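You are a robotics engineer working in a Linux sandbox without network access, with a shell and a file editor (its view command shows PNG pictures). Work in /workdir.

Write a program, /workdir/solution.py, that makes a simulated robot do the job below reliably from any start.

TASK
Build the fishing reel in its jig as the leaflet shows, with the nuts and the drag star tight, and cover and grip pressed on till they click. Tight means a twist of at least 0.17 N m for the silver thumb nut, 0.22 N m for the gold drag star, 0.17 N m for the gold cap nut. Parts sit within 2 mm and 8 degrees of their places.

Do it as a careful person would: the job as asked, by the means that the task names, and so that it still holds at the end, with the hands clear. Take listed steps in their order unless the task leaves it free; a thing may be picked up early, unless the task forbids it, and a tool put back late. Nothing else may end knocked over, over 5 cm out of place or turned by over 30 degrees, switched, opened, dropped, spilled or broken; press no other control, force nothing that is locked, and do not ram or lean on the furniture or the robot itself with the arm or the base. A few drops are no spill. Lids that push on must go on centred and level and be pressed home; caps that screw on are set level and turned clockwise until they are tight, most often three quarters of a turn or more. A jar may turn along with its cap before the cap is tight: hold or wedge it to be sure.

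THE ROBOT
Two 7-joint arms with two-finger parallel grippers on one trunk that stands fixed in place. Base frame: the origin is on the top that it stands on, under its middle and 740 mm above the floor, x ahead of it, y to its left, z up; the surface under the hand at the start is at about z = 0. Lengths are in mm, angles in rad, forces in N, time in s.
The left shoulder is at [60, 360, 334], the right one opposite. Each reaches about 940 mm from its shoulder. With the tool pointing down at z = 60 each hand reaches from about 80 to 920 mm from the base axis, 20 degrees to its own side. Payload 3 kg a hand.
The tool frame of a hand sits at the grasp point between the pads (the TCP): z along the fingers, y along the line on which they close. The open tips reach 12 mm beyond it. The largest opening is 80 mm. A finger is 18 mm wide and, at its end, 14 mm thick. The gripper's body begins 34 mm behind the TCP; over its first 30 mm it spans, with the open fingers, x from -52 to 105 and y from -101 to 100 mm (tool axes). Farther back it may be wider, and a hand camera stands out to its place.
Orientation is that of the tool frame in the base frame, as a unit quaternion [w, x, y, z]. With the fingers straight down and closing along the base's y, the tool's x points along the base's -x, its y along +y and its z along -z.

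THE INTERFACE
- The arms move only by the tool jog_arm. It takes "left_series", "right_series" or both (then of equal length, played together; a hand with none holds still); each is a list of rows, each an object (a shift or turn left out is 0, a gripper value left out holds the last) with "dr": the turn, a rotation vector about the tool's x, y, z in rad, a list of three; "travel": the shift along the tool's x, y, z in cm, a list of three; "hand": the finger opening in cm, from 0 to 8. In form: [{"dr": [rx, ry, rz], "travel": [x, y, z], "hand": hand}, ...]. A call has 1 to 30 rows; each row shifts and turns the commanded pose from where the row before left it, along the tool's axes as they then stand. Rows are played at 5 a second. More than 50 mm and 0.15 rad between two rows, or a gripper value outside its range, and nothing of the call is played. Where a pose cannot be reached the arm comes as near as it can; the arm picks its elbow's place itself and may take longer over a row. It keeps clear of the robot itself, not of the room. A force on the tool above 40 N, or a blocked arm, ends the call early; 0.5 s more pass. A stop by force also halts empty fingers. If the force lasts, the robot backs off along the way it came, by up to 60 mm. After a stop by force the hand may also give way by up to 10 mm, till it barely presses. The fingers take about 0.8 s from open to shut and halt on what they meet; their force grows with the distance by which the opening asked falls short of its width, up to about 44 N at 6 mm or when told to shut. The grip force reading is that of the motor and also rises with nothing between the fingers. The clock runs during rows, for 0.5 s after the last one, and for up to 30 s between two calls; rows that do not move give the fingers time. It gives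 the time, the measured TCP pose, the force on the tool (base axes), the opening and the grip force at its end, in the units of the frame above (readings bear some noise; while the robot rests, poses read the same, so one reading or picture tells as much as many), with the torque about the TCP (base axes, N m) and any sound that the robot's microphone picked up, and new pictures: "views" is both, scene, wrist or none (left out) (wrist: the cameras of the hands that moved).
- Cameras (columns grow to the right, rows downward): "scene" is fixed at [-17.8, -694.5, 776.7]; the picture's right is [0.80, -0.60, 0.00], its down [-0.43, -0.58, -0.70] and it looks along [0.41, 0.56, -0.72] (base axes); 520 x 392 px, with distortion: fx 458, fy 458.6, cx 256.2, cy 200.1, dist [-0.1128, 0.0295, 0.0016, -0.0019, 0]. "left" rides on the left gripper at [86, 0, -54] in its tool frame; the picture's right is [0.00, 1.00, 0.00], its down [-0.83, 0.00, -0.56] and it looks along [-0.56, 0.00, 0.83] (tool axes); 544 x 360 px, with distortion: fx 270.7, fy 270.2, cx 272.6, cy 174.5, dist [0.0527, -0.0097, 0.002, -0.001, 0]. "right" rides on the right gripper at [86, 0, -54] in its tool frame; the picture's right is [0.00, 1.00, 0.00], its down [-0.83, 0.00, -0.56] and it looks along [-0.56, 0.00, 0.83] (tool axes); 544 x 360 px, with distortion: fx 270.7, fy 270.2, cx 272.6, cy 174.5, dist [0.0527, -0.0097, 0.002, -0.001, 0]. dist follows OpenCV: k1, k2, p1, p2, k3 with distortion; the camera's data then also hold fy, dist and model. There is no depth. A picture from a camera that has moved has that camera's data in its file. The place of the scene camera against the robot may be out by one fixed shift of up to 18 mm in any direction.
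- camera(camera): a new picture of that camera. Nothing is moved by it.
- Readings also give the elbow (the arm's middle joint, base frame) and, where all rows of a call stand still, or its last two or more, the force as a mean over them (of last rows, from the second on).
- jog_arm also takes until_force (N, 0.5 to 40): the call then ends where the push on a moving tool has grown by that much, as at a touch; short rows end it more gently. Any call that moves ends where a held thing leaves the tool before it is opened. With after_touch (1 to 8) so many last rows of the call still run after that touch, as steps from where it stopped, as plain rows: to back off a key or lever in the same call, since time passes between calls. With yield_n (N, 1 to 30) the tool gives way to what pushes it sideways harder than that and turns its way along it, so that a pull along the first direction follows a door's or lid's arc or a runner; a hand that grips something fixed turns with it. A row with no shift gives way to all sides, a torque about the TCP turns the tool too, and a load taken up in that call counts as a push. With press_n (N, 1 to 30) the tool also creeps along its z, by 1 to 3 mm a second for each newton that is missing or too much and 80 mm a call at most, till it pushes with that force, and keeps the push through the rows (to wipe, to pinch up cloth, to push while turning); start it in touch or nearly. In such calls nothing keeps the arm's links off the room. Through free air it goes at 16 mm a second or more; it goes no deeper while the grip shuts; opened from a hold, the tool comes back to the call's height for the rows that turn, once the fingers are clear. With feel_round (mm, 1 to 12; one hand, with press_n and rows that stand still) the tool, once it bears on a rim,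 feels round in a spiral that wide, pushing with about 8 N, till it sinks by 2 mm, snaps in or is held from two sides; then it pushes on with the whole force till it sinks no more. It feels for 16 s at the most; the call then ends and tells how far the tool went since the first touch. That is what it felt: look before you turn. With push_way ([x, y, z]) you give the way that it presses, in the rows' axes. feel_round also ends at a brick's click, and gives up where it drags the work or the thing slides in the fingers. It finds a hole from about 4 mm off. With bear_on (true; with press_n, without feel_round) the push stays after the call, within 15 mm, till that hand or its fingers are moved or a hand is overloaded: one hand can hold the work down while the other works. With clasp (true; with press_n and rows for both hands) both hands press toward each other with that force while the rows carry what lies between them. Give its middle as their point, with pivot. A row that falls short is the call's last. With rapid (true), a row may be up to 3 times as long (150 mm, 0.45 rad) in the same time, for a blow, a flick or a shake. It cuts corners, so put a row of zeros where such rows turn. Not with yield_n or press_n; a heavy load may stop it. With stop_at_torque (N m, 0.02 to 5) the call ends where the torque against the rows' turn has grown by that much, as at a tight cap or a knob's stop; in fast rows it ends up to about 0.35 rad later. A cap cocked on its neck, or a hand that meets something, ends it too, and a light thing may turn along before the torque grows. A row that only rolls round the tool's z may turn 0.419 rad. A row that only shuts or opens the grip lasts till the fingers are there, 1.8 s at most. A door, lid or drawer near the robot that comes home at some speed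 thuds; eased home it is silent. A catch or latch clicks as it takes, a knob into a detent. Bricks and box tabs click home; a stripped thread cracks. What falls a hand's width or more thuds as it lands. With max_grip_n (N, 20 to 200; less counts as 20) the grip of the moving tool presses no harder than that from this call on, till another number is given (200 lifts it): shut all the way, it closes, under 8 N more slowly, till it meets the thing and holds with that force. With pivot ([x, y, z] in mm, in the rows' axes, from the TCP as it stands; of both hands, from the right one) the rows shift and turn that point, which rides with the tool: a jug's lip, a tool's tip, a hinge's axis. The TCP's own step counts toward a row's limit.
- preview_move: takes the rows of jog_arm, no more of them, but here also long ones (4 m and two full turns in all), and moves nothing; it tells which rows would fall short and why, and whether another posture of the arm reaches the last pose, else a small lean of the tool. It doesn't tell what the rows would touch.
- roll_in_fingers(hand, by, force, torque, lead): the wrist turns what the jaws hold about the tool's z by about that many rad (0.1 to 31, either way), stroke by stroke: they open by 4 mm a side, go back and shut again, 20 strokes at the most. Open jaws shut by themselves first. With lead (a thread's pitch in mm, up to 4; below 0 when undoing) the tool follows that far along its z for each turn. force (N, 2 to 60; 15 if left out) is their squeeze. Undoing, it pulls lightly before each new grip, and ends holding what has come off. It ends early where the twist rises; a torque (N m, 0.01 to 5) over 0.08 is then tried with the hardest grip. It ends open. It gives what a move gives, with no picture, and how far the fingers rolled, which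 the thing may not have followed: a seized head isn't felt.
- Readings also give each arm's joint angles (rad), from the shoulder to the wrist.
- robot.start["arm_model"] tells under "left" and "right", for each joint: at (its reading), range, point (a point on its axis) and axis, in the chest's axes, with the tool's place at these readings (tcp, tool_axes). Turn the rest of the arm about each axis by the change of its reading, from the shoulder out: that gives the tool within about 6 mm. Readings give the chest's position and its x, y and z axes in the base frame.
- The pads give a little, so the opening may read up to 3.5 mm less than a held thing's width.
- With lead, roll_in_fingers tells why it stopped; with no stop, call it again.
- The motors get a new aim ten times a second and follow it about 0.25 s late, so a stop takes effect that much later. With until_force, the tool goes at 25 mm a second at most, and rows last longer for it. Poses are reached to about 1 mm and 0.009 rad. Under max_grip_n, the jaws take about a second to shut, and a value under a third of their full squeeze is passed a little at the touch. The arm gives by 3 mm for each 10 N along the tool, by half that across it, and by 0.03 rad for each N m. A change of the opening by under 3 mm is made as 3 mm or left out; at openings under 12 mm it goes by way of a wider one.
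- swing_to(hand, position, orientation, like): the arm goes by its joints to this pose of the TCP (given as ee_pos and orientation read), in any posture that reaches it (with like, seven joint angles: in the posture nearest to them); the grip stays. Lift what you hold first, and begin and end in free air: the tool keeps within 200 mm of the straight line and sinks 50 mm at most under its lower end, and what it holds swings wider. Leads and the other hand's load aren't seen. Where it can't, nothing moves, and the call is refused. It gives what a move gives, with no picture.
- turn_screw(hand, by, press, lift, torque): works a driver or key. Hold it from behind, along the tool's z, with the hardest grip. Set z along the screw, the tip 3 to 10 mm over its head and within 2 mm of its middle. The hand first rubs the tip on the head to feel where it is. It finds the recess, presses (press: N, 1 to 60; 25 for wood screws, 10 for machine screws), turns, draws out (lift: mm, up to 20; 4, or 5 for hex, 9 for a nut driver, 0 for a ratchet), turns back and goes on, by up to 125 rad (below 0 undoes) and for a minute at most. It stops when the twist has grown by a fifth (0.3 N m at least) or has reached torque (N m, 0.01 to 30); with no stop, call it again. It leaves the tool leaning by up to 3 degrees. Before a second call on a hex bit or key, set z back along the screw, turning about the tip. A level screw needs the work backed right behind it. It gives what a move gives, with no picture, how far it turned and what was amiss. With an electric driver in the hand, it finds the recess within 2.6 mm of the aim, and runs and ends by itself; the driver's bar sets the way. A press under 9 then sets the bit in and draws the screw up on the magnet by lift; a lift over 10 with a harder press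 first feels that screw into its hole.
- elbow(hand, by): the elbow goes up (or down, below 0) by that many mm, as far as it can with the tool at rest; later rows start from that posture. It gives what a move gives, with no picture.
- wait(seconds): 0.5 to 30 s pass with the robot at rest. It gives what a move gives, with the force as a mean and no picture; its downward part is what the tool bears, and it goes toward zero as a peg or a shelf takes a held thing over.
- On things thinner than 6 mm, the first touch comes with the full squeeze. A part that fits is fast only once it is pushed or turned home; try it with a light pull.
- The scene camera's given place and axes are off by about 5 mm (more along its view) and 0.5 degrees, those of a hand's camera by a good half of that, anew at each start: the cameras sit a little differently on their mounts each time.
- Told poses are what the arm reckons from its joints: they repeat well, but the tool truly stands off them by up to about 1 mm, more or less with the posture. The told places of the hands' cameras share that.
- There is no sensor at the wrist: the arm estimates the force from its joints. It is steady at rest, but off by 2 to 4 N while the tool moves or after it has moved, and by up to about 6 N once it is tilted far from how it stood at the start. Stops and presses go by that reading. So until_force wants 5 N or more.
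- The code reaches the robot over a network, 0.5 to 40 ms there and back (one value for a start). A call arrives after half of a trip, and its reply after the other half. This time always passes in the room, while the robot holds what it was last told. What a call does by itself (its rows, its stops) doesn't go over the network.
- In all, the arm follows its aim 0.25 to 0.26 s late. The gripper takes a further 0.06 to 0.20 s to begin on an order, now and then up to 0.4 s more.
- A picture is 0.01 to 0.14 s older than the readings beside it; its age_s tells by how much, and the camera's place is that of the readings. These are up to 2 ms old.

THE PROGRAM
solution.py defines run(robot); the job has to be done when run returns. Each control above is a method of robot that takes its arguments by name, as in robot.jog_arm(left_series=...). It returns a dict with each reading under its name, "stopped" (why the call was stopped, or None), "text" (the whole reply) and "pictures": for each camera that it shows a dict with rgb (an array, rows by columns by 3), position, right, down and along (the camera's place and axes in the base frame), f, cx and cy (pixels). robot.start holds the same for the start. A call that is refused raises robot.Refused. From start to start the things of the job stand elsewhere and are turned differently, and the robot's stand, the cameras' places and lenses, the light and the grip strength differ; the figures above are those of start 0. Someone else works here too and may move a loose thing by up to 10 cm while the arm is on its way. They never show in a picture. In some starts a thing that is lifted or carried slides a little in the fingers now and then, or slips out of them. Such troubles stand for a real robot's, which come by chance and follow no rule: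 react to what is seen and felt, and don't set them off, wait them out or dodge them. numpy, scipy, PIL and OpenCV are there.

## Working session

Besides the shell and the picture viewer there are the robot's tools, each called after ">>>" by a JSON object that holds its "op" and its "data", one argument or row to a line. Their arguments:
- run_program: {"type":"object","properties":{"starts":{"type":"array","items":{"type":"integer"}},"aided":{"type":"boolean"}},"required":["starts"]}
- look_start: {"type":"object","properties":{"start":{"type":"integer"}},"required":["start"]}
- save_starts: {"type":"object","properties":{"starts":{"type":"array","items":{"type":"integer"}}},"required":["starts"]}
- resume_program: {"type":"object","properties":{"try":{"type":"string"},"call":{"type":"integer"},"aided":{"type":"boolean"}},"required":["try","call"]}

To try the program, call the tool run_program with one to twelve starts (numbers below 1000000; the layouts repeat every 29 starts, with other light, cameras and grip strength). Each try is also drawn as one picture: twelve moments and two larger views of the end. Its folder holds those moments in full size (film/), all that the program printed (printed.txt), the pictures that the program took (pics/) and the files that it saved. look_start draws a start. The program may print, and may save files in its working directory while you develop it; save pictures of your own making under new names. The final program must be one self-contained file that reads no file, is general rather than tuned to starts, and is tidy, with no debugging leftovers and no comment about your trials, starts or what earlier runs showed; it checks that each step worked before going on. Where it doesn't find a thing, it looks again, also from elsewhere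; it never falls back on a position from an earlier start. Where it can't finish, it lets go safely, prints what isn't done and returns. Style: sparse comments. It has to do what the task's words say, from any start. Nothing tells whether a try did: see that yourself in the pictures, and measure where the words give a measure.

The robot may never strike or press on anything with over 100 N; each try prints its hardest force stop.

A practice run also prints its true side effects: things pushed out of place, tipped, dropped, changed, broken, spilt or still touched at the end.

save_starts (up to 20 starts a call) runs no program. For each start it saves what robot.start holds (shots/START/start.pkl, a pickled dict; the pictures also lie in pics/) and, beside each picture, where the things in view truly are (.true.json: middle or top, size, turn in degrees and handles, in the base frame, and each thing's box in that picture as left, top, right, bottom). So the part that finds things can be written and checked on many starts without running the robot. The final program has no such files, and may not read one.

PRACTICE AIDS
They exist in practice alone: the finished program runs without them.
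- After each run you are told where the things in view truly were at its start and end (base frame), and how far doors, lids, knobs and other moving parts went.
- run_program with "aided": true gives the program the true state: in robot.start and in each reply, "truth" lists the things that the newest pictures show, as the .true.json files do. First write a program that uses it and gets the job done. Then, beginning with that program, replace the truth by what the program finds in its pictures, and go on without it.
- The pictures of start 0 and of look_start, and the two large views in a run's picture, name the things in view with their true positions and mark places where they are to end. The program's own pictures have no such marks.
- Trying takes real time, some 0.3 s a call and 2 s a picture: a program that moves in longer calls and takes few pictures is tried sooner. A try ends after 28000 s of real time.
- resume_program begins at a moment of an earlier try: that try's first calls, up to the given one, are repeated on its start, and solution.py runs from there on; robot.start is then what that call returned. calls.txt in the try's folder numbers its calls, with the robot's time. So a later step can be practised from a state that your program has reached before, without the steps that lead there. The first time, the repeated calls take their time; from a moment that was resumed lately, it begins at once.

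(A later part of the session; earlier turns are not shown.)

```bash
cd /workdir/dev; cat grasp.py bench.py
```

```text
class Hand(Arm):
    """An arm, and what it does with its fingers."""

    def close_on(self, kind, width, force=GENTLE):
        self.grip(0, force)
        if not -3.5 < self.gap - width < 2:
            raise Trouble(f"the {kind} is not held as it should be")

    def take(self, part, hold, width):
        """Come down on the part and grip it."""
        tool = part.pose @ hold
        self.move(shifted(tool, Z * 30), shifted(tool, Z * 12), until_force=12)
        self.jog(tool, step=3, until_force=8)
        if self.tool[2, 3] - tool[2, 3] > 2.5:
            raise Trouble(f"something is in the way at the {part.kind}")
        self.close_on(part.kind, width)
        log("  gap", self.gap, width, self.read("finger_force"), (inv(tool) @ self.tool)[:3, 3], self.read("contact_force"))  #D
        self.room.remove(part)
        held = inv(self.tool) @ part.pose
        self.load, self.load_gap, self.load_down = part, self.gap, -tool[2, :3]
        self.load_pose = self.load_seen = shifted(held, Y * (inv(hold)[1, 3] - held[1, 3]))
        view = self.look()
        if part.kind == "head plate":
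            view.screen([])
            turned = turned_to_holes(view.tool @ self.load_pose, [view], SHAFT, np.arange(-15, 15.1, 0.5))
            log("  holes", np.degrees(yaw_of(turned @ inv(view.tool @ self.load_pose))))  #D
            self.load_pose = self.load_seen = inv(view.tool) @ turned
        self.has_slid(view, (X, -X))
        self.load_seen = self.fit_load(view, self.load_seen)

    def fit_load(self, view, guess):
        spread, reaches = (0.5, 0.3, 1, 0.003, 0.04, 0.003), (3, 2, 1.5, 1.5)
        return inv(view.tool) @ refine(self.load.shape, view.tool @ guess, [view], spread, reaches, 0.01, axes=view.tool)

    def has_slid(self, view, ways=None):
        """Whether the picture shows the load to have slid between the pads, as by its weight; if so, follow it."""
        shape, ways = self.load.shape, unit(np.array(ways or (self.load_down, -view.tool[2, :3])) * [1, 0, 1])
        view.screen([])
        guesses = shifted(self.load_seen, np.vstack([np.outer(np.arange(2, 13), way) for way in ways]))
        likeliest = np.argsort(-total(shape, view.tool @ guesses, [view]))[:3]
        fits = [self.fit_load(view, guess) for guess in (self.load_seen, *guesses[likeliest])]
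        marks = np.array([likeness(self.load.kind, view.tool @ fit, [view]) for fit in fits]) - [0, 0.1, 0.1, 0.1]
        seen = fits[marks.argmax()]
        before, now = (apply(view.tool @ place, shape.corners) for place in (self.load_seen, seen))
        shift, pixels = (np.linalg.norm(d, axis=1).mean() for d in (now - before, view.project(now) - view.project(before)))
        log("   held", (now - before).mean(0) @ view.tool[:3, :3], "px", pixels, marks, "true", off_truth(Thing(self.load.kind, view.tool @ self.load_pose), view.tool))  #D
        note(view, "held", [Thing(self.load.kind, view.tool @ seen)])  #D
        if shift < 2 or pixels < 3:
            return False
        log("   SLID")  #D
        self.load_pose, self.load_seen = seen @ inv(self.load_seen) @ self.load_pose, seen
        return True

    def let_go(self, height):
        """Open the fingers a little, and rise to the height."""
        self.load = None
        self.grip(max(self.gap + 7, 13))
        self.jog(shifted(self.aim, Z * max(10, height - self.aim[2, 3])), step=12, until_force=15)

    def withdraw(self):
        for _ in range(5):
            if self.tool_room(self.tool[None])[0] > 12:
                break
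            self.jog(shifted(self.aim, Z * 30), step=10, until_force=15)

    def lowest_hover(self, tool, q, rise):
        """The lowest free place over the tool pose, and the posture for it."""
        tools = shifted(tool, (rise + np.arange(0, 130, 8.0))[:, None] * Z)
        joints, slack = self.chain.solve(tools, q, rounds=20)
        ok = (self.free_room(joints, self.other.home) > 12) & (slack > 0.03)
        best = ok.argmax() if ok.any() else max((slack > 0.03).sum() - 1, 0)
        return tools[best], joints[best]

    def hover_over(self, tool, q, rise):
        hover, q = self.lowest_hover(tool, q, rise)
        self.other.park()
        self.travel(q, hover)

    def lower(self, height):
        """Go straight down; False if the load bears on something before."""
        for _ in range(12):
            reply = self.jog(shifted(self.aim, Z * (height - self.aim[2, 3])), step=2, until_force=8)  #D-reply
            level = self.tool[2, 3]
            log("   lower", level - height, self.read("contact_force"), bool(reply["stopped"]), heard(reply))  #D
            if level < height + 1:
                return True
            self.jog(shifted(self.aim, Z * (level - 2.5 - self.aim[2, 3])), step=1.25)
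            if self.tool[2, 3] > level - 1:
                break
        return False

    def feel(self, centre):
        """Bear lightly on the rim and circle outward until the load sinks."""
        level, angles = self.tool[2, 3], np.sqrt(np.arange(20, 1000, 14.0))
        spiral = centre + np.c_[np.cos(angles), np.sin(angles)] * angles[:, None] * 0.1
        for arc in np.array_split(spiral, len(spiral) // 3):
            self.jog(*pose(np.c_[arc, np.full(len(arc), level - 2.2)], self.aim[:3, :3]))
            if self.tool[2, 3] < level - 1.1:
                log("   felt", self.tool[:2, 3] - centre, self.read("contact_force"))  #D
                self.jog(pose([*self.tool[:2, 3], level - 2.2], self.aim[:3, :3]))
                return True
        log("   felt nothing")  #D
        self.jog(pose([*centre, level - 1], self.aim[:3, :3]), step=1)
        return False

    def press(self, top, gap):
        """Push on the point with upright fingertips until it clicks."""
        tool = pose(top + Z * 12, align(self.aim[:3, 2], -Z) @ self.aim[:3, :3])
        self.grip(gap)
        self.hover_over(tool, self.joints, 30)
        self.move(shifted(tool, Z * 12), until_force=10)
        self.jog(tool, step=3, until_force=7)
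        pushes = 0
        for _ in range(20):
            reply = self.jog(shifted(self.aim, -Z))
            log("   press", self.tool[:3, 3] - tool[:3, 3], self.read("contact_force"), heard(reply), reply["stopped"])  #D
            pushes += self.clicks > 0
            if pushes > 2 or reply["stopped"] or self.read("contact_force")[2] > 33:
                break
        self.jog(shifted(self.aim, Z * 45), step=10)

    def leeway(self, axis, tool, part, gap):
        """The angles, clockwise about the upright axis, between which the open hand is free to turn."""
        angles = deg(np.arange(-216, 217, 8))
        q = self.joints + np.outer(angles, np.eye(7)[6])
        free = (self.chain.slack(q)[:, 6] > 0.3) & (self.link_room(q, self.other.joints) > 2)
        free &= self.room.hand_room(axis @ spin(-angles) @ inv(axis) @ tool, gap, self.room.points([part]))[0] > 3
        spans = ndimage.label(free | (np.abs(angles - STROKE / 2) < STROKE / 2 + 0.01))[0]
        angles = angles[spans == spans[len(angles) // 2]]
        return max(angles[0], angles[-1] - 3 * STROKE), angles[-1]

    def roll(self, axis, tool, start, end, pace, **options):
        """Turn about the axis from one (angle, height) to another; returns where it ended, and whether by a stop."""
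        angles, heights = np.linspace(start, end, int(abs(end[0] - start[0]) / pace) + 2)[1:].T
        arc = shifted(axis @ spin(-angles) @ inv(axis) @ tool, Z * heights[:, None])
        pivot = ((inv(tool) @ axis)[:3, 3] * [1, 1, 0]).tolist()
        stopped = bool(self.jog(*arc, twist=0.45, pivot=pivot, rapid=pace > 0.15, **options)["stopped"])
        return np.array([end[0] + yaw_of(arc[-1] @ inv(self.tool)), end[1]]), stopped

    def screw(self, part, tool, width):
        """Run the part down its thread in quick strokes, and tighten it in slow ones; `tool` holds it on its seat."""
        (pitch, force), axis, q = THREADS[part.kind], pose(part.pose[:3, 3]), self.joints
        low, high = self.leeway(axis, tool, part, width + 8)
        lead, at = pitch / (2 * np.pi), np.array([0, self.tool[2, 3] - tool[2, 3]])
        height = np.clip(at[1], 0, 6.3 * pitch)
        log("  screw", np.degrees([low, high]), at[1], q)  #D
        easy, turned, stops = height / lead - deg(290), 0.0, 0
        while stops < 3:
            if turned > easy + 6 * np.pi:
                raise Trouble(f"the {part.kind} does not get tight")
            quick = turned < easy - 0.1
            start = np.array([low + ((turned - low + 0.05) % STROKE - 0.05) * (part.kind in SPINS), max(height - lead * turned, 0)])
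            self.grip(self.gap + 9)
            if self.roll(axis, tool, at, start, 0.42)[1]:
                raise Trouble(f"the hand cannot turn round the {part.kind}")
            if np.abs(self.joints - q)[:6].max() > 0.3:
                self.swing(self.aim, q + np.eye(7)[6] * start[0])
            self.close_on(part.kind, width, GENTLE if quick else force)
            span = max(min(high - start[0], easy - turned if quick else STROKE), 0.3)
            end = start + span * np.array([1, -lead - 0.2])
            at, stopped = self.roll(axis, tool, start, end, 0.42) if quick else self.roll(axis, tool, start, end, 0.13, stop_at_torque=0.28)
            turned += at[0] - start[0]
            stops = stops + 1 if stopped and not quick and at[0] - start[0] < 0.22 else 0
            log("   stroke", np.degrees(start[0]), np.degrees(at[0] - start[0]), stopped, turned / 2 / np.pi, self.gap, self.read("finger_force"), self.read("contact_force"), self.read("torque")[2], self.tool[2, 3] - tool[2, 3], peek(self, part.kind, not quick or turned < 5))  #D
        at[1] = start[1]
        self.roll(axis, tool, at, at + [deg(25), 0], 0.06)
        log("   last", self.gap, self.read("torque")[2], peek(self, part.kind, True))  #D
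class Bench:
    """Keeps track of where things are."""

    def __init__(self, arms, room):
        self.arms, self.room, self.scout = arms, room, Scout(arms, room)
        self.missing = LARGE + SMALL

    def overview(self, shift):
        views = []
        for arm in self.arms:
            for x, y, headings in ((310, 230, [0, 20, -20]), (430, 300, [90, -90, 180])):
                tools = view_poses(np.array([x + shift, arm.side * (y + shift), 0.0]), [480, 430], [10, 0], headings)
                for tool, q in list(zip(*self.scout.stances(arm, tools, (0.0,))[:2]))[:1]:
                    views += self.scout.look_from(arm, tool, q)
        return views

    def find_fixtures(self, views):
        room, (x, y) = self.room, self.room.jig.pose[:2, 3]
        for view in views:
            view.screen([room.jig, *room.trunk])
        room.boards = [find_fixture(kind, x + np.arange(-90, 220, 15), y + side * np.arange(180, 400, 15), (-10, 0, 10), views)
                       for kind, side in (("left board", 1), ("right board", -1))]
        room.leaflet = find_fixture("leaflet", x + np.arange(100, 330, 15), y + np.arange(-200, 200, 15), (-8, 0, 8), views,
                                    pose(rot=turn(X * np.pi / 2)))
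        for view in views:
            view.screen([room.jig, room.leaflet, *room.trunk])
        room.mat = find_mat(views, room.jig.pose[:3, 3])

    def learn(self):
        room, views = self.room, []
        for arm in self.arms:
            arm.jog(shifted(arm.tool, Z * max(0, 400 - arm.tool[2, 3])))
        for arm in sorted(self.arms, key=lambda a: a.side * a.tool[1, 3]):
            arm.park()
        for shift in (0, -50, 50):
            views += self.overview(shift)
            room.jig = find_fixture("jig", range(150, 480, 12), range(-250, 350, 12), (0, 30, 60), views)
            if quality(room.jig, views)[0] > 0.45:
                break
        else:
            raise Trouble("the jig is not to be seen")
        self.find_fixtures(views)
        for arm in self.arms:
            close = []
            for distance, slope in [(190, 35), (190, 35), (180, 10), (260, 45), (190, 35), (230, 25), (200, 45), (200, 20)]:
                close += self.scout.look_at(room.jig.pose[:3, 3] + 60 * Z, distance, close, slope, [arm], [room.jig])
                if len(close) >= 5 and calibrate(room.jig, close) > 0.3:
                    break
            else:
                raise Trouble("the jig does not look as it should")
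        self.find_fixtures(views)
        room.built.append(Thing("tail plate", room.jig.pose))
        self.search()

    def claim(self, views):
        """Look for the missing parts in these pictures."""
        for _ in range(3 if views else 0):
            for kinds in [[kind] for kind in LARGE if kind in self.missing] + [[kind for kind in self.missing if kind in SMALL]]:
                for part in find_parts(kinds, views, self.room) if kinds else ():
                    self.keep(part, self.room.parts)
                    log("  found", part.kind, part.middle, np.degrees(tilt_of(part.pose)), part.score, off_truth(part))  #D

    def search(self, kind=None, near=None):
        """Look for a missing part, or for all of them: first near a place, then all over the bench."""
        if near is not None:
            views = []
            for _ in range(3):
                views += self.scout.look_at([*near[:2], 10], 300, views, 20)
            self.claim(views)
        for offset in (0, 40, 20):
            if kind in self.missing if kind else self.missing:
                log("  survey for", kind, self.missing)  #D
                self.claim(self.scout.survey(offset=offset))

    def lose(self, part):
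        self.room.remove(part)
        self.missing.append(part.kind)

    def keep(self, part, group):
        self.missing.remove(part.kind)
        group.append(part)

    def shown(self, thing, views):
        for view in views:
            view.screen(self.room.things([thing]), thing)
        return quality(thing, views)

    def review(self, views, target):
        """Follow any other part that these pictures show to have been moved."""
        for part in list(self.room.parts):
            fit, shown = self.shown(part, views)
            if part is not target and shown > 0.7 and fit < 0.05:
                self.lose(part)
                found, before = find_parts([part.kind], views, self.room), part.middle
                part.pose = found[0].pose if found else part.pose
                self.keep(part, self.room.parts)
                log("  review", part.kind, before, fit, shown, part.middle if found else None)  #D
                if np.linalg.norm(part.middle - before) > 10:
                    raise Trouble(f"the {part.kind} was moved")

    def inspect(self, part):
        """Find the part afresh in close pictures, and return them."""
        views = []
        for slope in (40, 15, 40)[:2 + (self.room.plain_floor(part, part) is None or tilt_of(part.pose) > 0.1)]:
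            views += self.scout.look_at(part.middle, 150 + part.shape.radius, views, slope, without=[part])
        self.lose(part)
        for found in find_parts([part.kind], views, self.room, part.middle) if views else ():
            self.shown(found, views)
            part.pose = settle(found, views, self.room).pose
            self.keep(part, self.room.parts)
            self.review(views, part)
            return views
        for view in views: note(view, "gone", [part])  #D
        self.search(part.kind, part.middle)
        raise Trouble(f"the {part.kind} was not where it had been seen")

    def stereo(self, arm, tool, q, target, without=()):
        """Two pictures of the target with the hand turned alike: one from aside, then one from the tool pose."""
        shifts = lattice(range(-75, 76, 25), range(-75, 76, 25), [10, 40, 80, 120]).reshape(-1, 3)
        tools = shifted(tool, np.vstack([np.zeros(3), shifts]))
        joints, slack = arm.chain.solve(tools, q, rounds=20)
        ways = unit(from_tools(tools, CAMERA[None])[:, 0] - target)
        rim = target + np.vstack([14 * np.eye(3), -14 * np.eye(3)[:2]])
        screens = [t for t in self.room.things(without) if np.linalg.norm(t.middle - target) < 120 + t.shape.radius]
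        worth = np.minimum(np.arccos(np.clip(ways @ ways[0], -1, 1)), 0.55) + 0.3 * ways[:, 2]
        worth += self.scout.sees(arm, joints, tools, rim, screens).mean(1) - np.linalg.norm(tools[:, :3, 3] - target, axis=1) / 600
        worth[(slack < 0.05) | (arm.free_room(joints, arm.other.home) < 18)] = -np.inf
        views = self.scout.look_from(arm, tools[worth.argmax()], joints[worth.argmax()]) if worth.max() > -np.inf else []
        arm.other.park()
        arm.travel(joints[0], tool)
        return views + [arm.look()]
```

```bash
cd /workdir/dev; cat geo.py shape.py parts.py steps.py
```

```text
from collections import namedtuple
from contextlib import suppress
from functools import cache, cached_property, reduce
from itertools import product

import cv2
import numpy as np
from scipy import ndimage
from scipy.optimize import linear_sum_assignment
from scipy.sparse.csgraph import dijkstra
from scipy.spatial import ConvexHull, cKDTree
from scipy.spatial.transform import Rotation

X, Y, Z = np.eye(3)
DOWN = np.diag([-1.0, 1.0, -1.0])
deg = np.radians


def unit(v):
    return v / np.maximum(np.linalg.norm(v, axis=-1, keepdims=True), 1e-9)


def wrap(a, period=2 * np.pi):
    return (a + period / 2) % period - period / 2


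def skew(v):
    return np.array([[0, -v[2], v[1]], [v[2], 0, -v[0]], [-v[1], v[0], 0]])


def turn(v):
    return Rotation.from_rotvec(np.array(v, float)).as_matrix()


def rotvec(rot):
    return Rotation.from_matrix(rot).as_rotvec()


def align(a, b):
    """The smallest turn that takes the direction a to b."""
    axis = np.cross(a, b)
    angle = np.arctan2(np.linalg.norm(axis), np.dot(a, b))
    return turn(unit(axis if axis.any() else np.cross(a, [0.6, 0.8, 0.1])) * angle)


def pose(place=(0, 0, 0), rot=np.eye(3)):
    t = np.tile(np.eye(4), (*np.broadcast_shapes(np.shape(place)[:-1], rot.shape[:-2]), 1, 1))
    t[..., :3, :3], t[..., :3, 3] = rot, place
    return t


def spin(angle):
    return pose(rot=turn(np.multiply.outer(angle, Z)))


def inv(t):
    return np.linalg.inv(t)


def apply(t, points):
    return points @ t[:3, :3].T + t[:3, 3]


def shifted(t, by):
    return pose(t[..., :3, 3] + by, t[..., :3, :3])


def tilt_of(t):
    return np.arccos(np.clip(t[..., 2, 2], -1, 1))


def yaw_of(t):
    return np.arctan2(t[1, 0] - t[0, 1], t[0, 0] + t[1, 1])


def lattice(*axes):
    return np.stack(np.meshgrid(*axes, indexing="ij"), -1).astype(float)
GOLD, SILVER, BLACK, BRAID, WOOD, OTHER = range(6)
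OUTLOOKS = np.array([[np.sqrt(1 - z * z) * np.cos(2.39996 * i), np.sqrt(1 - z * z) * np.sin(2.39996 * i), z]
                     for i, z in enumerate(np.linspace(-1, 1, 240))])


def circle(r, x=0.0, y=0.0):
    a = np.linspace(0, 2 * np.pi, int(np.clip(4 * r, 20, 120)), endpoint=False)
    return np.c_[x + r * np.cos(a), y + r * np.sin(a)]


def oblong(dx, dy, x=0.0, y=0.0):
    return np.array([[-dx, -dy], [dx, -dy], [dx, dy], [-dx, dy]]) / 2 + [x, y]


def hull(*outlines):
    return cv2.convexHull(np.vstack(outlines).astype(np.float32))[:, 0].astype(float)


def prism(material, outline, foot, top):
    return material, outline, np.array([[0.0, foot], [0.0, top]])


def lathe(material, *profile, at=(0.0, 0.0)):
    """A turned body from (radius, height) pairs, bottom first."""
    widest = max(r for r, _ in profile)
    return material, circle(widest, *at), np.array(profile, float) - [widest, 0]


def rod(material, radius, foot, top, at=(0.0, 0.0)):
    return lathe(material, (radius, foot), (radius, top), at=at)


class Shape:
    """A body made of upright convex solids; one without a material cuts a hole."""

    def __init__(self, *solids, cell=0.5, detail=90):
        self.cell, self.detail, self.slab = cell, detail, int(solids[0][0] == WOOD)
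        self.clouds = [np.vstack([np.c_[o + grow * unit(o - o.mean(0)), np.full(len(o), z)] for grow, z in profile[k:k + 2]])
                       for material, o, profile in solids if material is not None for k in range(len(profile) - 1)]
        corners = np.vstack(self.clouds)
        wrapping = ConvexHull(corners)
        self.corners, self.facets = corners[wrapping.vertices], np.unique(wrapping.equations.round(3), axis=0)
        self.low, self.high = corners.min(0), corners.max(0)
        self.middle, self.radius = (self.low + self.high) / 2, np.linalg.norm(self.high - self.low) / 2
        self.origin = self.low - 2 * cell
        self.grid = np.full(np.ceil((self.high - self.low) / cell).astype(int) + 4, -1, np.int8)
        x, y, z = (self.origin[i] + (np.arange(n) + 0.5) * cell for i, n in enumerate(self.grid.shape))
        rows = []
        for material, outline, profile in solids:
            sides = np.c_[np.roll(outline, -1, 0) - outline, np.zeros(len(outline))]
            normals = unit(np.cross(sides, Z))
            outside = reduce(np.maximum, ((x[:, None] - p[0]) * n[0] + (y - p[1]) * n[1] for p, n in zip(outline, normals)))
            grown = np.interp(z, profile[:, 1], profile[:, 0], -np.inf, -np.inf)
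            self.grid[outside[..., None] < grown] = -1 if material is None else material
            rows += self.edges_of(outline, sides, normals, profile, -1 if material is None else 1)
        self.keep_open_edges(np.array(rows))
        self.sample_skin()
        self.sketches = {}

    @cached_property
    def rests(self):
        """The directions that point down when the body lies still on a flat top."""
        centre = self.origin + (np.argwhere(self.grid >= 0).mean(0) + 0.5) * self.cell
        normals, levels = self.facets[:, :3], self.facets[:, 3]
        feet = centre - (normals @ centre + levels)[:, None] * normals
        return unit(normals[(feet @ normals.T + levels).max(1) < 0.05])

    def material(self, points):
        index = np.clip(((points - self.origin) / self.cell).astype(int), 0, np.array(self.grid.shape) - 1)
        return self.grid[index[..., 0], index[..., 1], index[..., 2]]

    def edges_of(self, outline, sides, normals, profile, sign):
        """Rows of point, tangent, the two faces' normals, sharpness and length."""
        def spread(length):
            n = max(1, round(length / (3 * self.cell)))
            return [((i + 0.5) / n, length / n) for i in range(n)]

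        rises = np.diff(profile, axis=0)
        slopes = np.vstack([[0, -1], unit(rises[:, ::-1] * [1, -1]), [0, 1]])
        rows, round_one = [], np.ptp(profile[:, 0]) > 0
        for start, side, normal, before in zip(np.c_[outline, 0 * outline[:, 0]], sides, normals, np.roll(normals, 1, 0)):
            faces, last = (sign * slopes @ [n, Z] for n in (normal, before))
            for k, level in enumerate(profile @ [normal, Z]):
                size = 1 + round_one * profile[k, 0] / (np.ptp(outline[:, 0]) / 2)
                rows += [[*(start + t * side + level), *unit(side), *faces[k], *faces[k + 1], 1, length * size]
                         for t, length in spread(np.linalg.norm(side))]
            for k in np.flatnonzero(rises[:, 1] > 0):
                foot, way = np.array([profile[k], rises[k]]) @ [unit(normal + before), Z]
                rows += [[*(start + foot + t * way), *unit(way), *faces[k + 1], *last[k + 1], normal @ before < 0.75, length]
                         for t, length in spread(np.linalg.norm(way))]
        return rows

    def keep_open_edges(self, rows):
        point, a, b, sharp = rows[:, :3], rows[:, 6:9].copy(), rows[:, 9:12].copy(), rows[:, 12] > 0
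        lap = np.where(sharp, (a * b).sum(1), 0)[:, None]
        a, b = (1.3 * self.cell * (p - lap * q) / (1 - lap ** 2) for p, q in ((a, b), (b, a)))
        around = np.array([self.material(point + i * a + j * b) for i in (-1, 1) for j in (-1, 1)])
        count = (around >= 0).sum(0)
        for which, odd_one, flip in ((3, around[1] < 0, 6), (3, around[2] < 0, 9), (1, around[1] >= 0, 9), (1, around[2] >= 0, 6)):
            rows[(count == which) & odd_one & sharp, flip:flip + 3] *= -1
        mixed = (count == 2) & (around.max(0) != np.where(around < 0, 9, around).min(0))
        keep = np.where(sharp, (count % 2 == 1) | mixed, (around[0] >= 0) & (around[3] < 0))
        self.point, self.tangent, self.face_a, self.face_b = np.split(rows[keep, :12], 4, 1)
        self.sharp, self.length, self.inner = sharp[keep], rows[keep, 13], (sharp & (count > 1))[keep]

    def sample_skin(self):
        solid = self.grid >= 0
        points = self.origin + (np.argwhere(solid & ~ndimage.binary_erosion(solid)) + 0.5) * self.cell
        spacing = max(1.5, self.cell * np.sqrt(len(points) / 1500))
        mixed = np.random.default_rng(0).permutation(len(points))
        _, keep, count = np.unique(points[mixed] // spacing, axis=0, return_index=True, return_counts=True)
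        self.skin, self.skin_area = points[mixed[keep]], count * self.cell ** 2
        offsets = np.argwhere(np.ones((5, 5, 5))) - 2
        self.skin_normal = unit((self.material(self.skin[:, None] + offsets * self.cell) < 0) @ offsets.astype(float))
        self.skin_material = self.material(self.skin)
        rims = self.point[self.sharp & ~self.inner]
        shell = np.vstack([rims[np.unique(rims // (4 * self.cell), axis=0, return_index=True)[1]],
                           self.skin[np.unique(self.skin // 3.5, axis=0, return_index=True)[1]]])
        self.shell = shell[shell[:, 2] > self.clouds[0][:, 2].max() + 1] if self.slab else shell

    def hides(self, points, eye):
        """Whether the body stands between these points and the eye, all in its own frame."""
        way = unit(eye - points)
        with np.errstate(divide="ignore", invalid="ignore"):
            a, b = (self.low - points) / way, (self.high - points) / way
        near = np.maximum(np.nanmax(np.minimum(a, b), 1), 0)
        far = np.minimum(np.nanmin(np.maximum(a, b), 1), np.linalg.norm(eye - points, axis=1))
        hit = near < far
        if hit.any():
            steps = np.linspace(0, 1, int(np.clip((far - near)[hit].max() / 1.5, 3, 60)))
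            along = near[hit, None] + (far - near)[hit, None] * steps
            hit[hit] = (self.material(points[hit, None] + along[..., None] * way[hit, None]) >= 0).any(1)
        return hit

    def seen_edges(self, eye):
        """The edge points in view, and which of them lie on an outline."""
        way = eye - self.point
        a, b = (way * self.face_a).sum(1) > 0, (way * self.face_b).sum(1) > 0
        index = np.flatnonzero(np.where(self.inner, a & b, np.where(self.sharp, a | b, a != b)))
        off = self.point[index] + 1.6 * self.cell * unit(self.face_a[index] + self.face_b[index])
        index = index[~self.hides(off, eye)]
        return index, (a != b)[index]

    def seen_skin(self, eye):
        """The skin points in view, and the area that each one shows."""
        facing = (unit(eye - self.skin) * self.skin_normal).sum(1)
        index = np.flatnonzero(facing > 0.1)
        index = index[~self.hides(self.skin[index] + 2.5 * self.cell * self.skin_normal[index], eye)]
        return index, (facing * self.skin_area)[index]

    def sketch(self, outlook):
        """A few skin and edge points as seen from one of the outlooks: point, normal or tangent, material, weight."""
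        if outlook not in self.sketches:
            eye, rows = self.middle + (250 + self.radius) * OUTLOOKS[outlook], []
            skin, area = self.seen_skin(eye)
            edges, outline = self.seen_edges(eye)
            length = self.length[edges] * np.linalg.norm(np.cross(self.tangent[edges], OUTLOOKS[outlook]), axis=1)
            for table, weight in ((np.c_[self.skin, self.skin_normal, self.skin_material][skin], area),
                                  (np.c_[self.point, self.tangent, self.length][edges], length * 3 * self.cell * (1 + outline))):
                picks = np.searchsorted(np.cumsum(weight), (np.arange(self.detail) + 0.5) / self.detail * weight.sum())
                rows.append(np.c_[table[picks], np.full(self.detail, weight.sum() / self.detail)])
            self.sketches[outlook] = np.vstack(rows).astype(np.float32)
        return self.sketches[outlook]
def polar(r, angle):
    return r * np.cos(deg(angle)), r * np.sin(deg(angle))


LONG_RODS, SHORT_RODS = [polar(44, 110), polar(44, -110)], [polar(44, 30), polar(44, -30)]
SHAFT, PIN, TUBES = (-25.0, 0.0), (62.0, 0.0), [(0.0, 22.0), (0.0, -22.0)]
STAR_ARMS = [hull(circle(3.6, 9, 0), circle(4.3, 22.7, 0)) @ turn(Z * a)[:2, :2].T for a in deg(np.arange(0, 360, 72))]


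def bore(top, at=(0.0, 0.0), radius=3.1, chamfer=1.5):
    return lathe(None, (radius + chamfer, 0), (radius, chamfer), (radius, top - chamfer), (radius + chamfer, top), at=at)


HEAD_PLATE = [rod(BLACK, 52, 0, 10), rod(GOLD, 52, 4, 6), rod(SILVER, 6, 10, 59, SHAFT),
              prism(SILVER, oblong(7.8, 5.8, *SHAFT), 59, 66), rod(SILVER, 2.8, 66, 75, SHAFT)]
TAIL_PLATE = [rod(BLACK, 51.8, 18, 27), rod(None, 7.8, 20, 27), *(rod(SILVER, 2.7, 27, 110, at) for at in LONG_RODS),
              *(rod(SILVER, 2.7, 27, 97.5, at) for at in SHORT_RODS)]
SOLIDS = {
    "bush": [lathe(GOLD, (7.3, 0), (7.3, 6.7), (11, 6.7), (11, 16)), lathe(None, (3.3, 0), (3.3, 14.3), (5, 16))],
    "spool": [lathe(SILVER, (3, 0), (3, 5.2), (35.5, 5.2), (35.5, 7.2), (28.7, 10.2), (28.7, 61.5), (35.5, 65), (35.5, 67)),
              rod(BRAID, 28.7, 10.2, 61.5), lathe(None, (28.3, 62.7), (34, 67)),
              lathe(SILVER, (7.2, 62.7), (7.2, 71.8), (3.1, 71.8), (3.1, 91.5))],
    "pillar": [rod(SILVER, 6.5, 0, 64), bore(64)],
    "foot": [*(rod(SILVER, 6.5, 0, 64, at) for at in TUBES), prism(SILVER, oblong(5, 44, 3), 20, 44),
             prism(SILVER, oblong(12, 20, 11), 24, 40), prism(SILVER, oblong(3.5, 91.5, 17.7), 23, 41),
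             *(bore(64, at) for at in TUBES)],
    "head plate": [*HEAD_PLATE, *(rod(None, 2.9, 0, 10, at) for at in LONG_RODS + SHORT_RODS + [(0, 0)])],
    "frame": [*HEAD_PLATE, *(rod(SILVER, 2.7, 10, 18.5, at) for at in LONG_RODS), rod(SILVER, 3.1, 10, 24),
              *(rod(None, 2.9, 6, 10, at) for at in SHORT_RODS)],
    "tail plate": TAIL_PLATE,
    "nut": [lathe(SILVER, (7, 0), (7, 4), (12.6, 4), (12.6, 14)), rod(None, 2.7, 0, 14)],
    "gear": [rod(GOLD, 16.7, 0, 10), bore(10, radius=6.2, chamfer=1)],
    "pinion": [rod(SILVER, 6.5, 0, 12), bore(12, radius=3.2, chamfer=1)],
    "black washer": [rod(BLACK, 15, 0, 2.5), rod(None, 6.1, 0, 2.5)],
    "steel washer": [rod(SILVER, 15, 0, 3), rod(None, 6.3, 0, 3)],
    "sleeve": [lathe(SILVER, (15, 0), (15, 2), (9, 2), (9, 17)), rod(None, 6, 0, 17)],
    "cover": [prism(BLACK, hull(circle(21.4), circle(11.2, 25)), 0, 25), prism(None, hull(circle(19), circle(9, 25)), 0, 22),
              rod(None, 9.4, 0, 25)],
    "star": [rod(GOLD, 10.4, 0, 11.7), *(prism(GOLD, arm, 2, 10.7) for arm in STAR_ARMS), rod(None, 5.8, 0, 12)],
    "crank": [prism(SILVER, hull(circle(9, -15), circle(9, *PIN)), 0, 8), prism(None, oblong(8.3, 6.3), 0, 8),
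              rod(SILVER, 2.8, 8, 29.5, PIN)],
    "cap": [lathe(GOLD, (12.4, 0), (12.4, 10.3), (9.2, 14)), rod(None, 3, 0, 10)],
    "grip": [lathe(BLACK, (7.5, 0), (7.5, 5), (11, 5), (13.4, 8), (13.4, 28), (9.4, 32)), rod(None, 3.1, 0, 24)],
    "jig": [prism(WOOD, hull(*(circle(6, x, y) for x in (-66.5, 66.5) for y in (-66.5, 66.5))), 0, 18),
            *TAIL_PLATE, *(rod(SILVER, 6.1, 18, 24.3, polar(59, a)) for a in (45, 135, 225, 315))],
    "left board": [prism(WOOD, oblong(220, 320), 0, 10), prism(WOOD, oblong(8, 16, -61, 100), 10, 33),
                   rod(WOOD, 10, 10, 18, (-70, -125)), rod(WOOD, 11, 10, 24, (55, 110)),
                   *(rod(WOOD, 2.4, 10, 22, at) for at in ((-72, -60.5), (-72, -5.5), (-78, 78), (-78, 122)))],
    "right board": [prism(WOOD, oblong(220, 320), 0, 10), *(prism(WOOD, oblong(26, 8, 68, y), 10, 18) for y in (-100, -64)),
                    *(lathe(WOOD, (10, 10), (10, 18), (4.5, 18), (4.5, 22), at=(-5, y)) for y in (125, 55, -15)),
                    rod(WOOD, 2.5, 10, 15, (-75, 125))],
    "post": [rod(BLACK, 51, 0, 75), prism(BLACK, oblong(112, 60, 20), 75, 108), prism(BLACK, oblong(90, 56, -55), 100, 400)],
    "arm base": [prism(OTHER, hull(circle(72), oblong(26, 192, -8), oblong(2, 136, -140)), 0, 27),
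                 prism(OTHER, hull(circle(66), oblong(40, 160, -30), oblong(2, 130, -140)), 27, 80)],
    "leaflet": [prism(OTHER, np.array([[0.0, 0], [193, 0], [134, 265]]), -210, 210)],
}

SEATS = {"pillar": (0, [(-72, -60.5, 10), (-72, -5.5, 10)]), "steel washer": (1, [(-5, 55, 18)]),
         "black washer": (1, [(-5, 125, 18), (-5, -15, 18)])}
LARGE = ["spool", "head plate", "foot", "crank", "cover", "star"]
SMALL = ["bush", "gear", "cap", "pillar", "pillar", "nut", "nut", "pinion", "steel washer", "sleeve",
         "black washer", "black washer", "grip"]


@cache
def shape_of(kind):
    coarse = {"post": 3.0, "arm base": 3.0, "leaflet": 4.0, "left board": 1.0, "right board": 1.0}
    return Shape(*SOLIDS[kind], cell=coarse.get(kind, 0.5), detail=500 if kind in ("jig", *coarse) else 90)
# A line along which the pads may close on a part, and the directions from which they may do so.
Site = namedtuple("Site", "at width low high azimuths cost", defaults=((0,), 0.0))
AROUND, ACROSS = tuple(range(0, 360, 20)), (0, 180)
SITES = {
    "bush": [Site((0, 0), 22, 6.7, 16)],
    "spool": [Site((0, 0), 6.2, 72, 91), Site((0, 0), 71, 65, 67, cost=3)],
    "pillar": [Site((0, 0), 13, 40, 64)],
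    "foot": [Site((0, 0), 57, 40, 64, ACROSS), *(Site(at, 13, 44, 64, AROUND, 4) for at in TUBES)],
    "head plate": [Site(SHAFT, 12, 25, 57, AROUND)],
    "nut": [Site((0, 0), 25, 4, 14)],
    "gear": [Site((0, 0), 34, 0, 10)],
    "pinion": [Site((0, 0), 13.6, 0, 12)],
    "black washer": [Site((0, 0), 30, 0, 2.5)],
    "steel washer": [Site((0, 0), 30, 0, 3)],
    "sleeve": [Site((0, 0), 18, 2, 17)],
    "cover": [Site((0, 0), 43, 5, 25, ACROSS), Site((0, 0), 43, 5, 25, (20, 160, 200, 340), 1)],
    "star": [Site((7, 0), 52, 2, 10.7, ACROSS)],
    "crank": [*(Site((x, 0), 18, 0, 8, ACROSS, abs(x - 14) / 15) for x in (14, 0, 32)), Site(PIN, 5.6, 10, 29, AROUND, 5)],
    "cap": [Site((0, 0), 24.8, 0, 10.3)],
    "grip": [Site((0, 0), 26.8, 8, 28)],
}
SPINS = {"foot": 1, "head plate": 1, "cover": 1, "crank": 1, "star": 5}
REVERSIBLE = ("pillar", "foot", "gear", "pinion", "black washer", "steel washer")

# The leaflet's steps. Heights of the part's underside over the bench: where it ends, and where it meets its host's rim.
# It comes down from `clear` mm over that rim, with the hand leaning by about `lean`, and may fall the last `drop` mm.
Step = namedtuple("Step", "kind host at seat entry lean drop finish clear", defaults=(0, 0, None, 8))
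STEPS = [
    Step("bush", "tail plate", (0, 0), 21, 27.5, -8),
    Step("spool", "tail plate", (0, 0), 24.3, 37, 15),
    Step("foot", "tail plate", (polar(44, 30)[0], 0), 27.6, 97.5, 60, 50),
    *(Step("pillar", "tail plate", at, 27.6, 111, 15, 25) for at in LONG_RODS),
    Step("head plate", "tail plate", (0, 0), 91.7, 111, 15, clear=12),
    *(Step("nut", "frame", at, 101.7, 111, finish="screw") for at in LONG_RODS),
    Step("pinion", "frame", (0, 0), 101.7, 116, 30, 3),
    Step("gear", "frame", SHAFT, 101.7, 150, 30, 20),
    Step("black washer", "frame", SHAFT, 111.7, 150, 30, 15),
    Step("steel washer", "frame", SHAFT, 114.2, 150, 30, 15),
    Step("black washer", "frame", SHAFT, 117, 150, 30, 15),
    Step("sleeve", "frame", SHAFT, 119.5, 150, 30, 10),
    Step("cover", "frame", SHAFT, 101.7, 116, 15, finish="click"),
    Step("star", "frame", SHAFT, 137, 150, finish="screw"),
    Step("crank", "frame", SHAFT, 150.7, 157.7, 15, clear=15),
    Step("cap", "frame", SHAFT, 158.7, 167.4, finish="screw"),
    Step("grip", "crank", PIN, 158.7, 180.2, finish="click"),
]

# Pitch, and the squeeze at which the pads slip on the part at nearly twice the twist that it needs.
THREADS = {"nut": (1.0, 44), "star": (1.25, 26), "cap": (1.0, 44)}


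def usual_down(kind):
    return X if kind == "foot" else -Z


@cache
def twins(kind, spins=None):
    """The turns of a part's own frame that leave it looking the same."""
    turns = spin(np.linspace(0, 2 * np.pi, spins or SPINS.get(kind, 36), endpoint=False))
    flip = pose(Z * shape_of(kind).high[2], turn(X * np.pi))
    return np.vstack([turns, flip @ turns]) if kind in REVERSIBLE else turns
```

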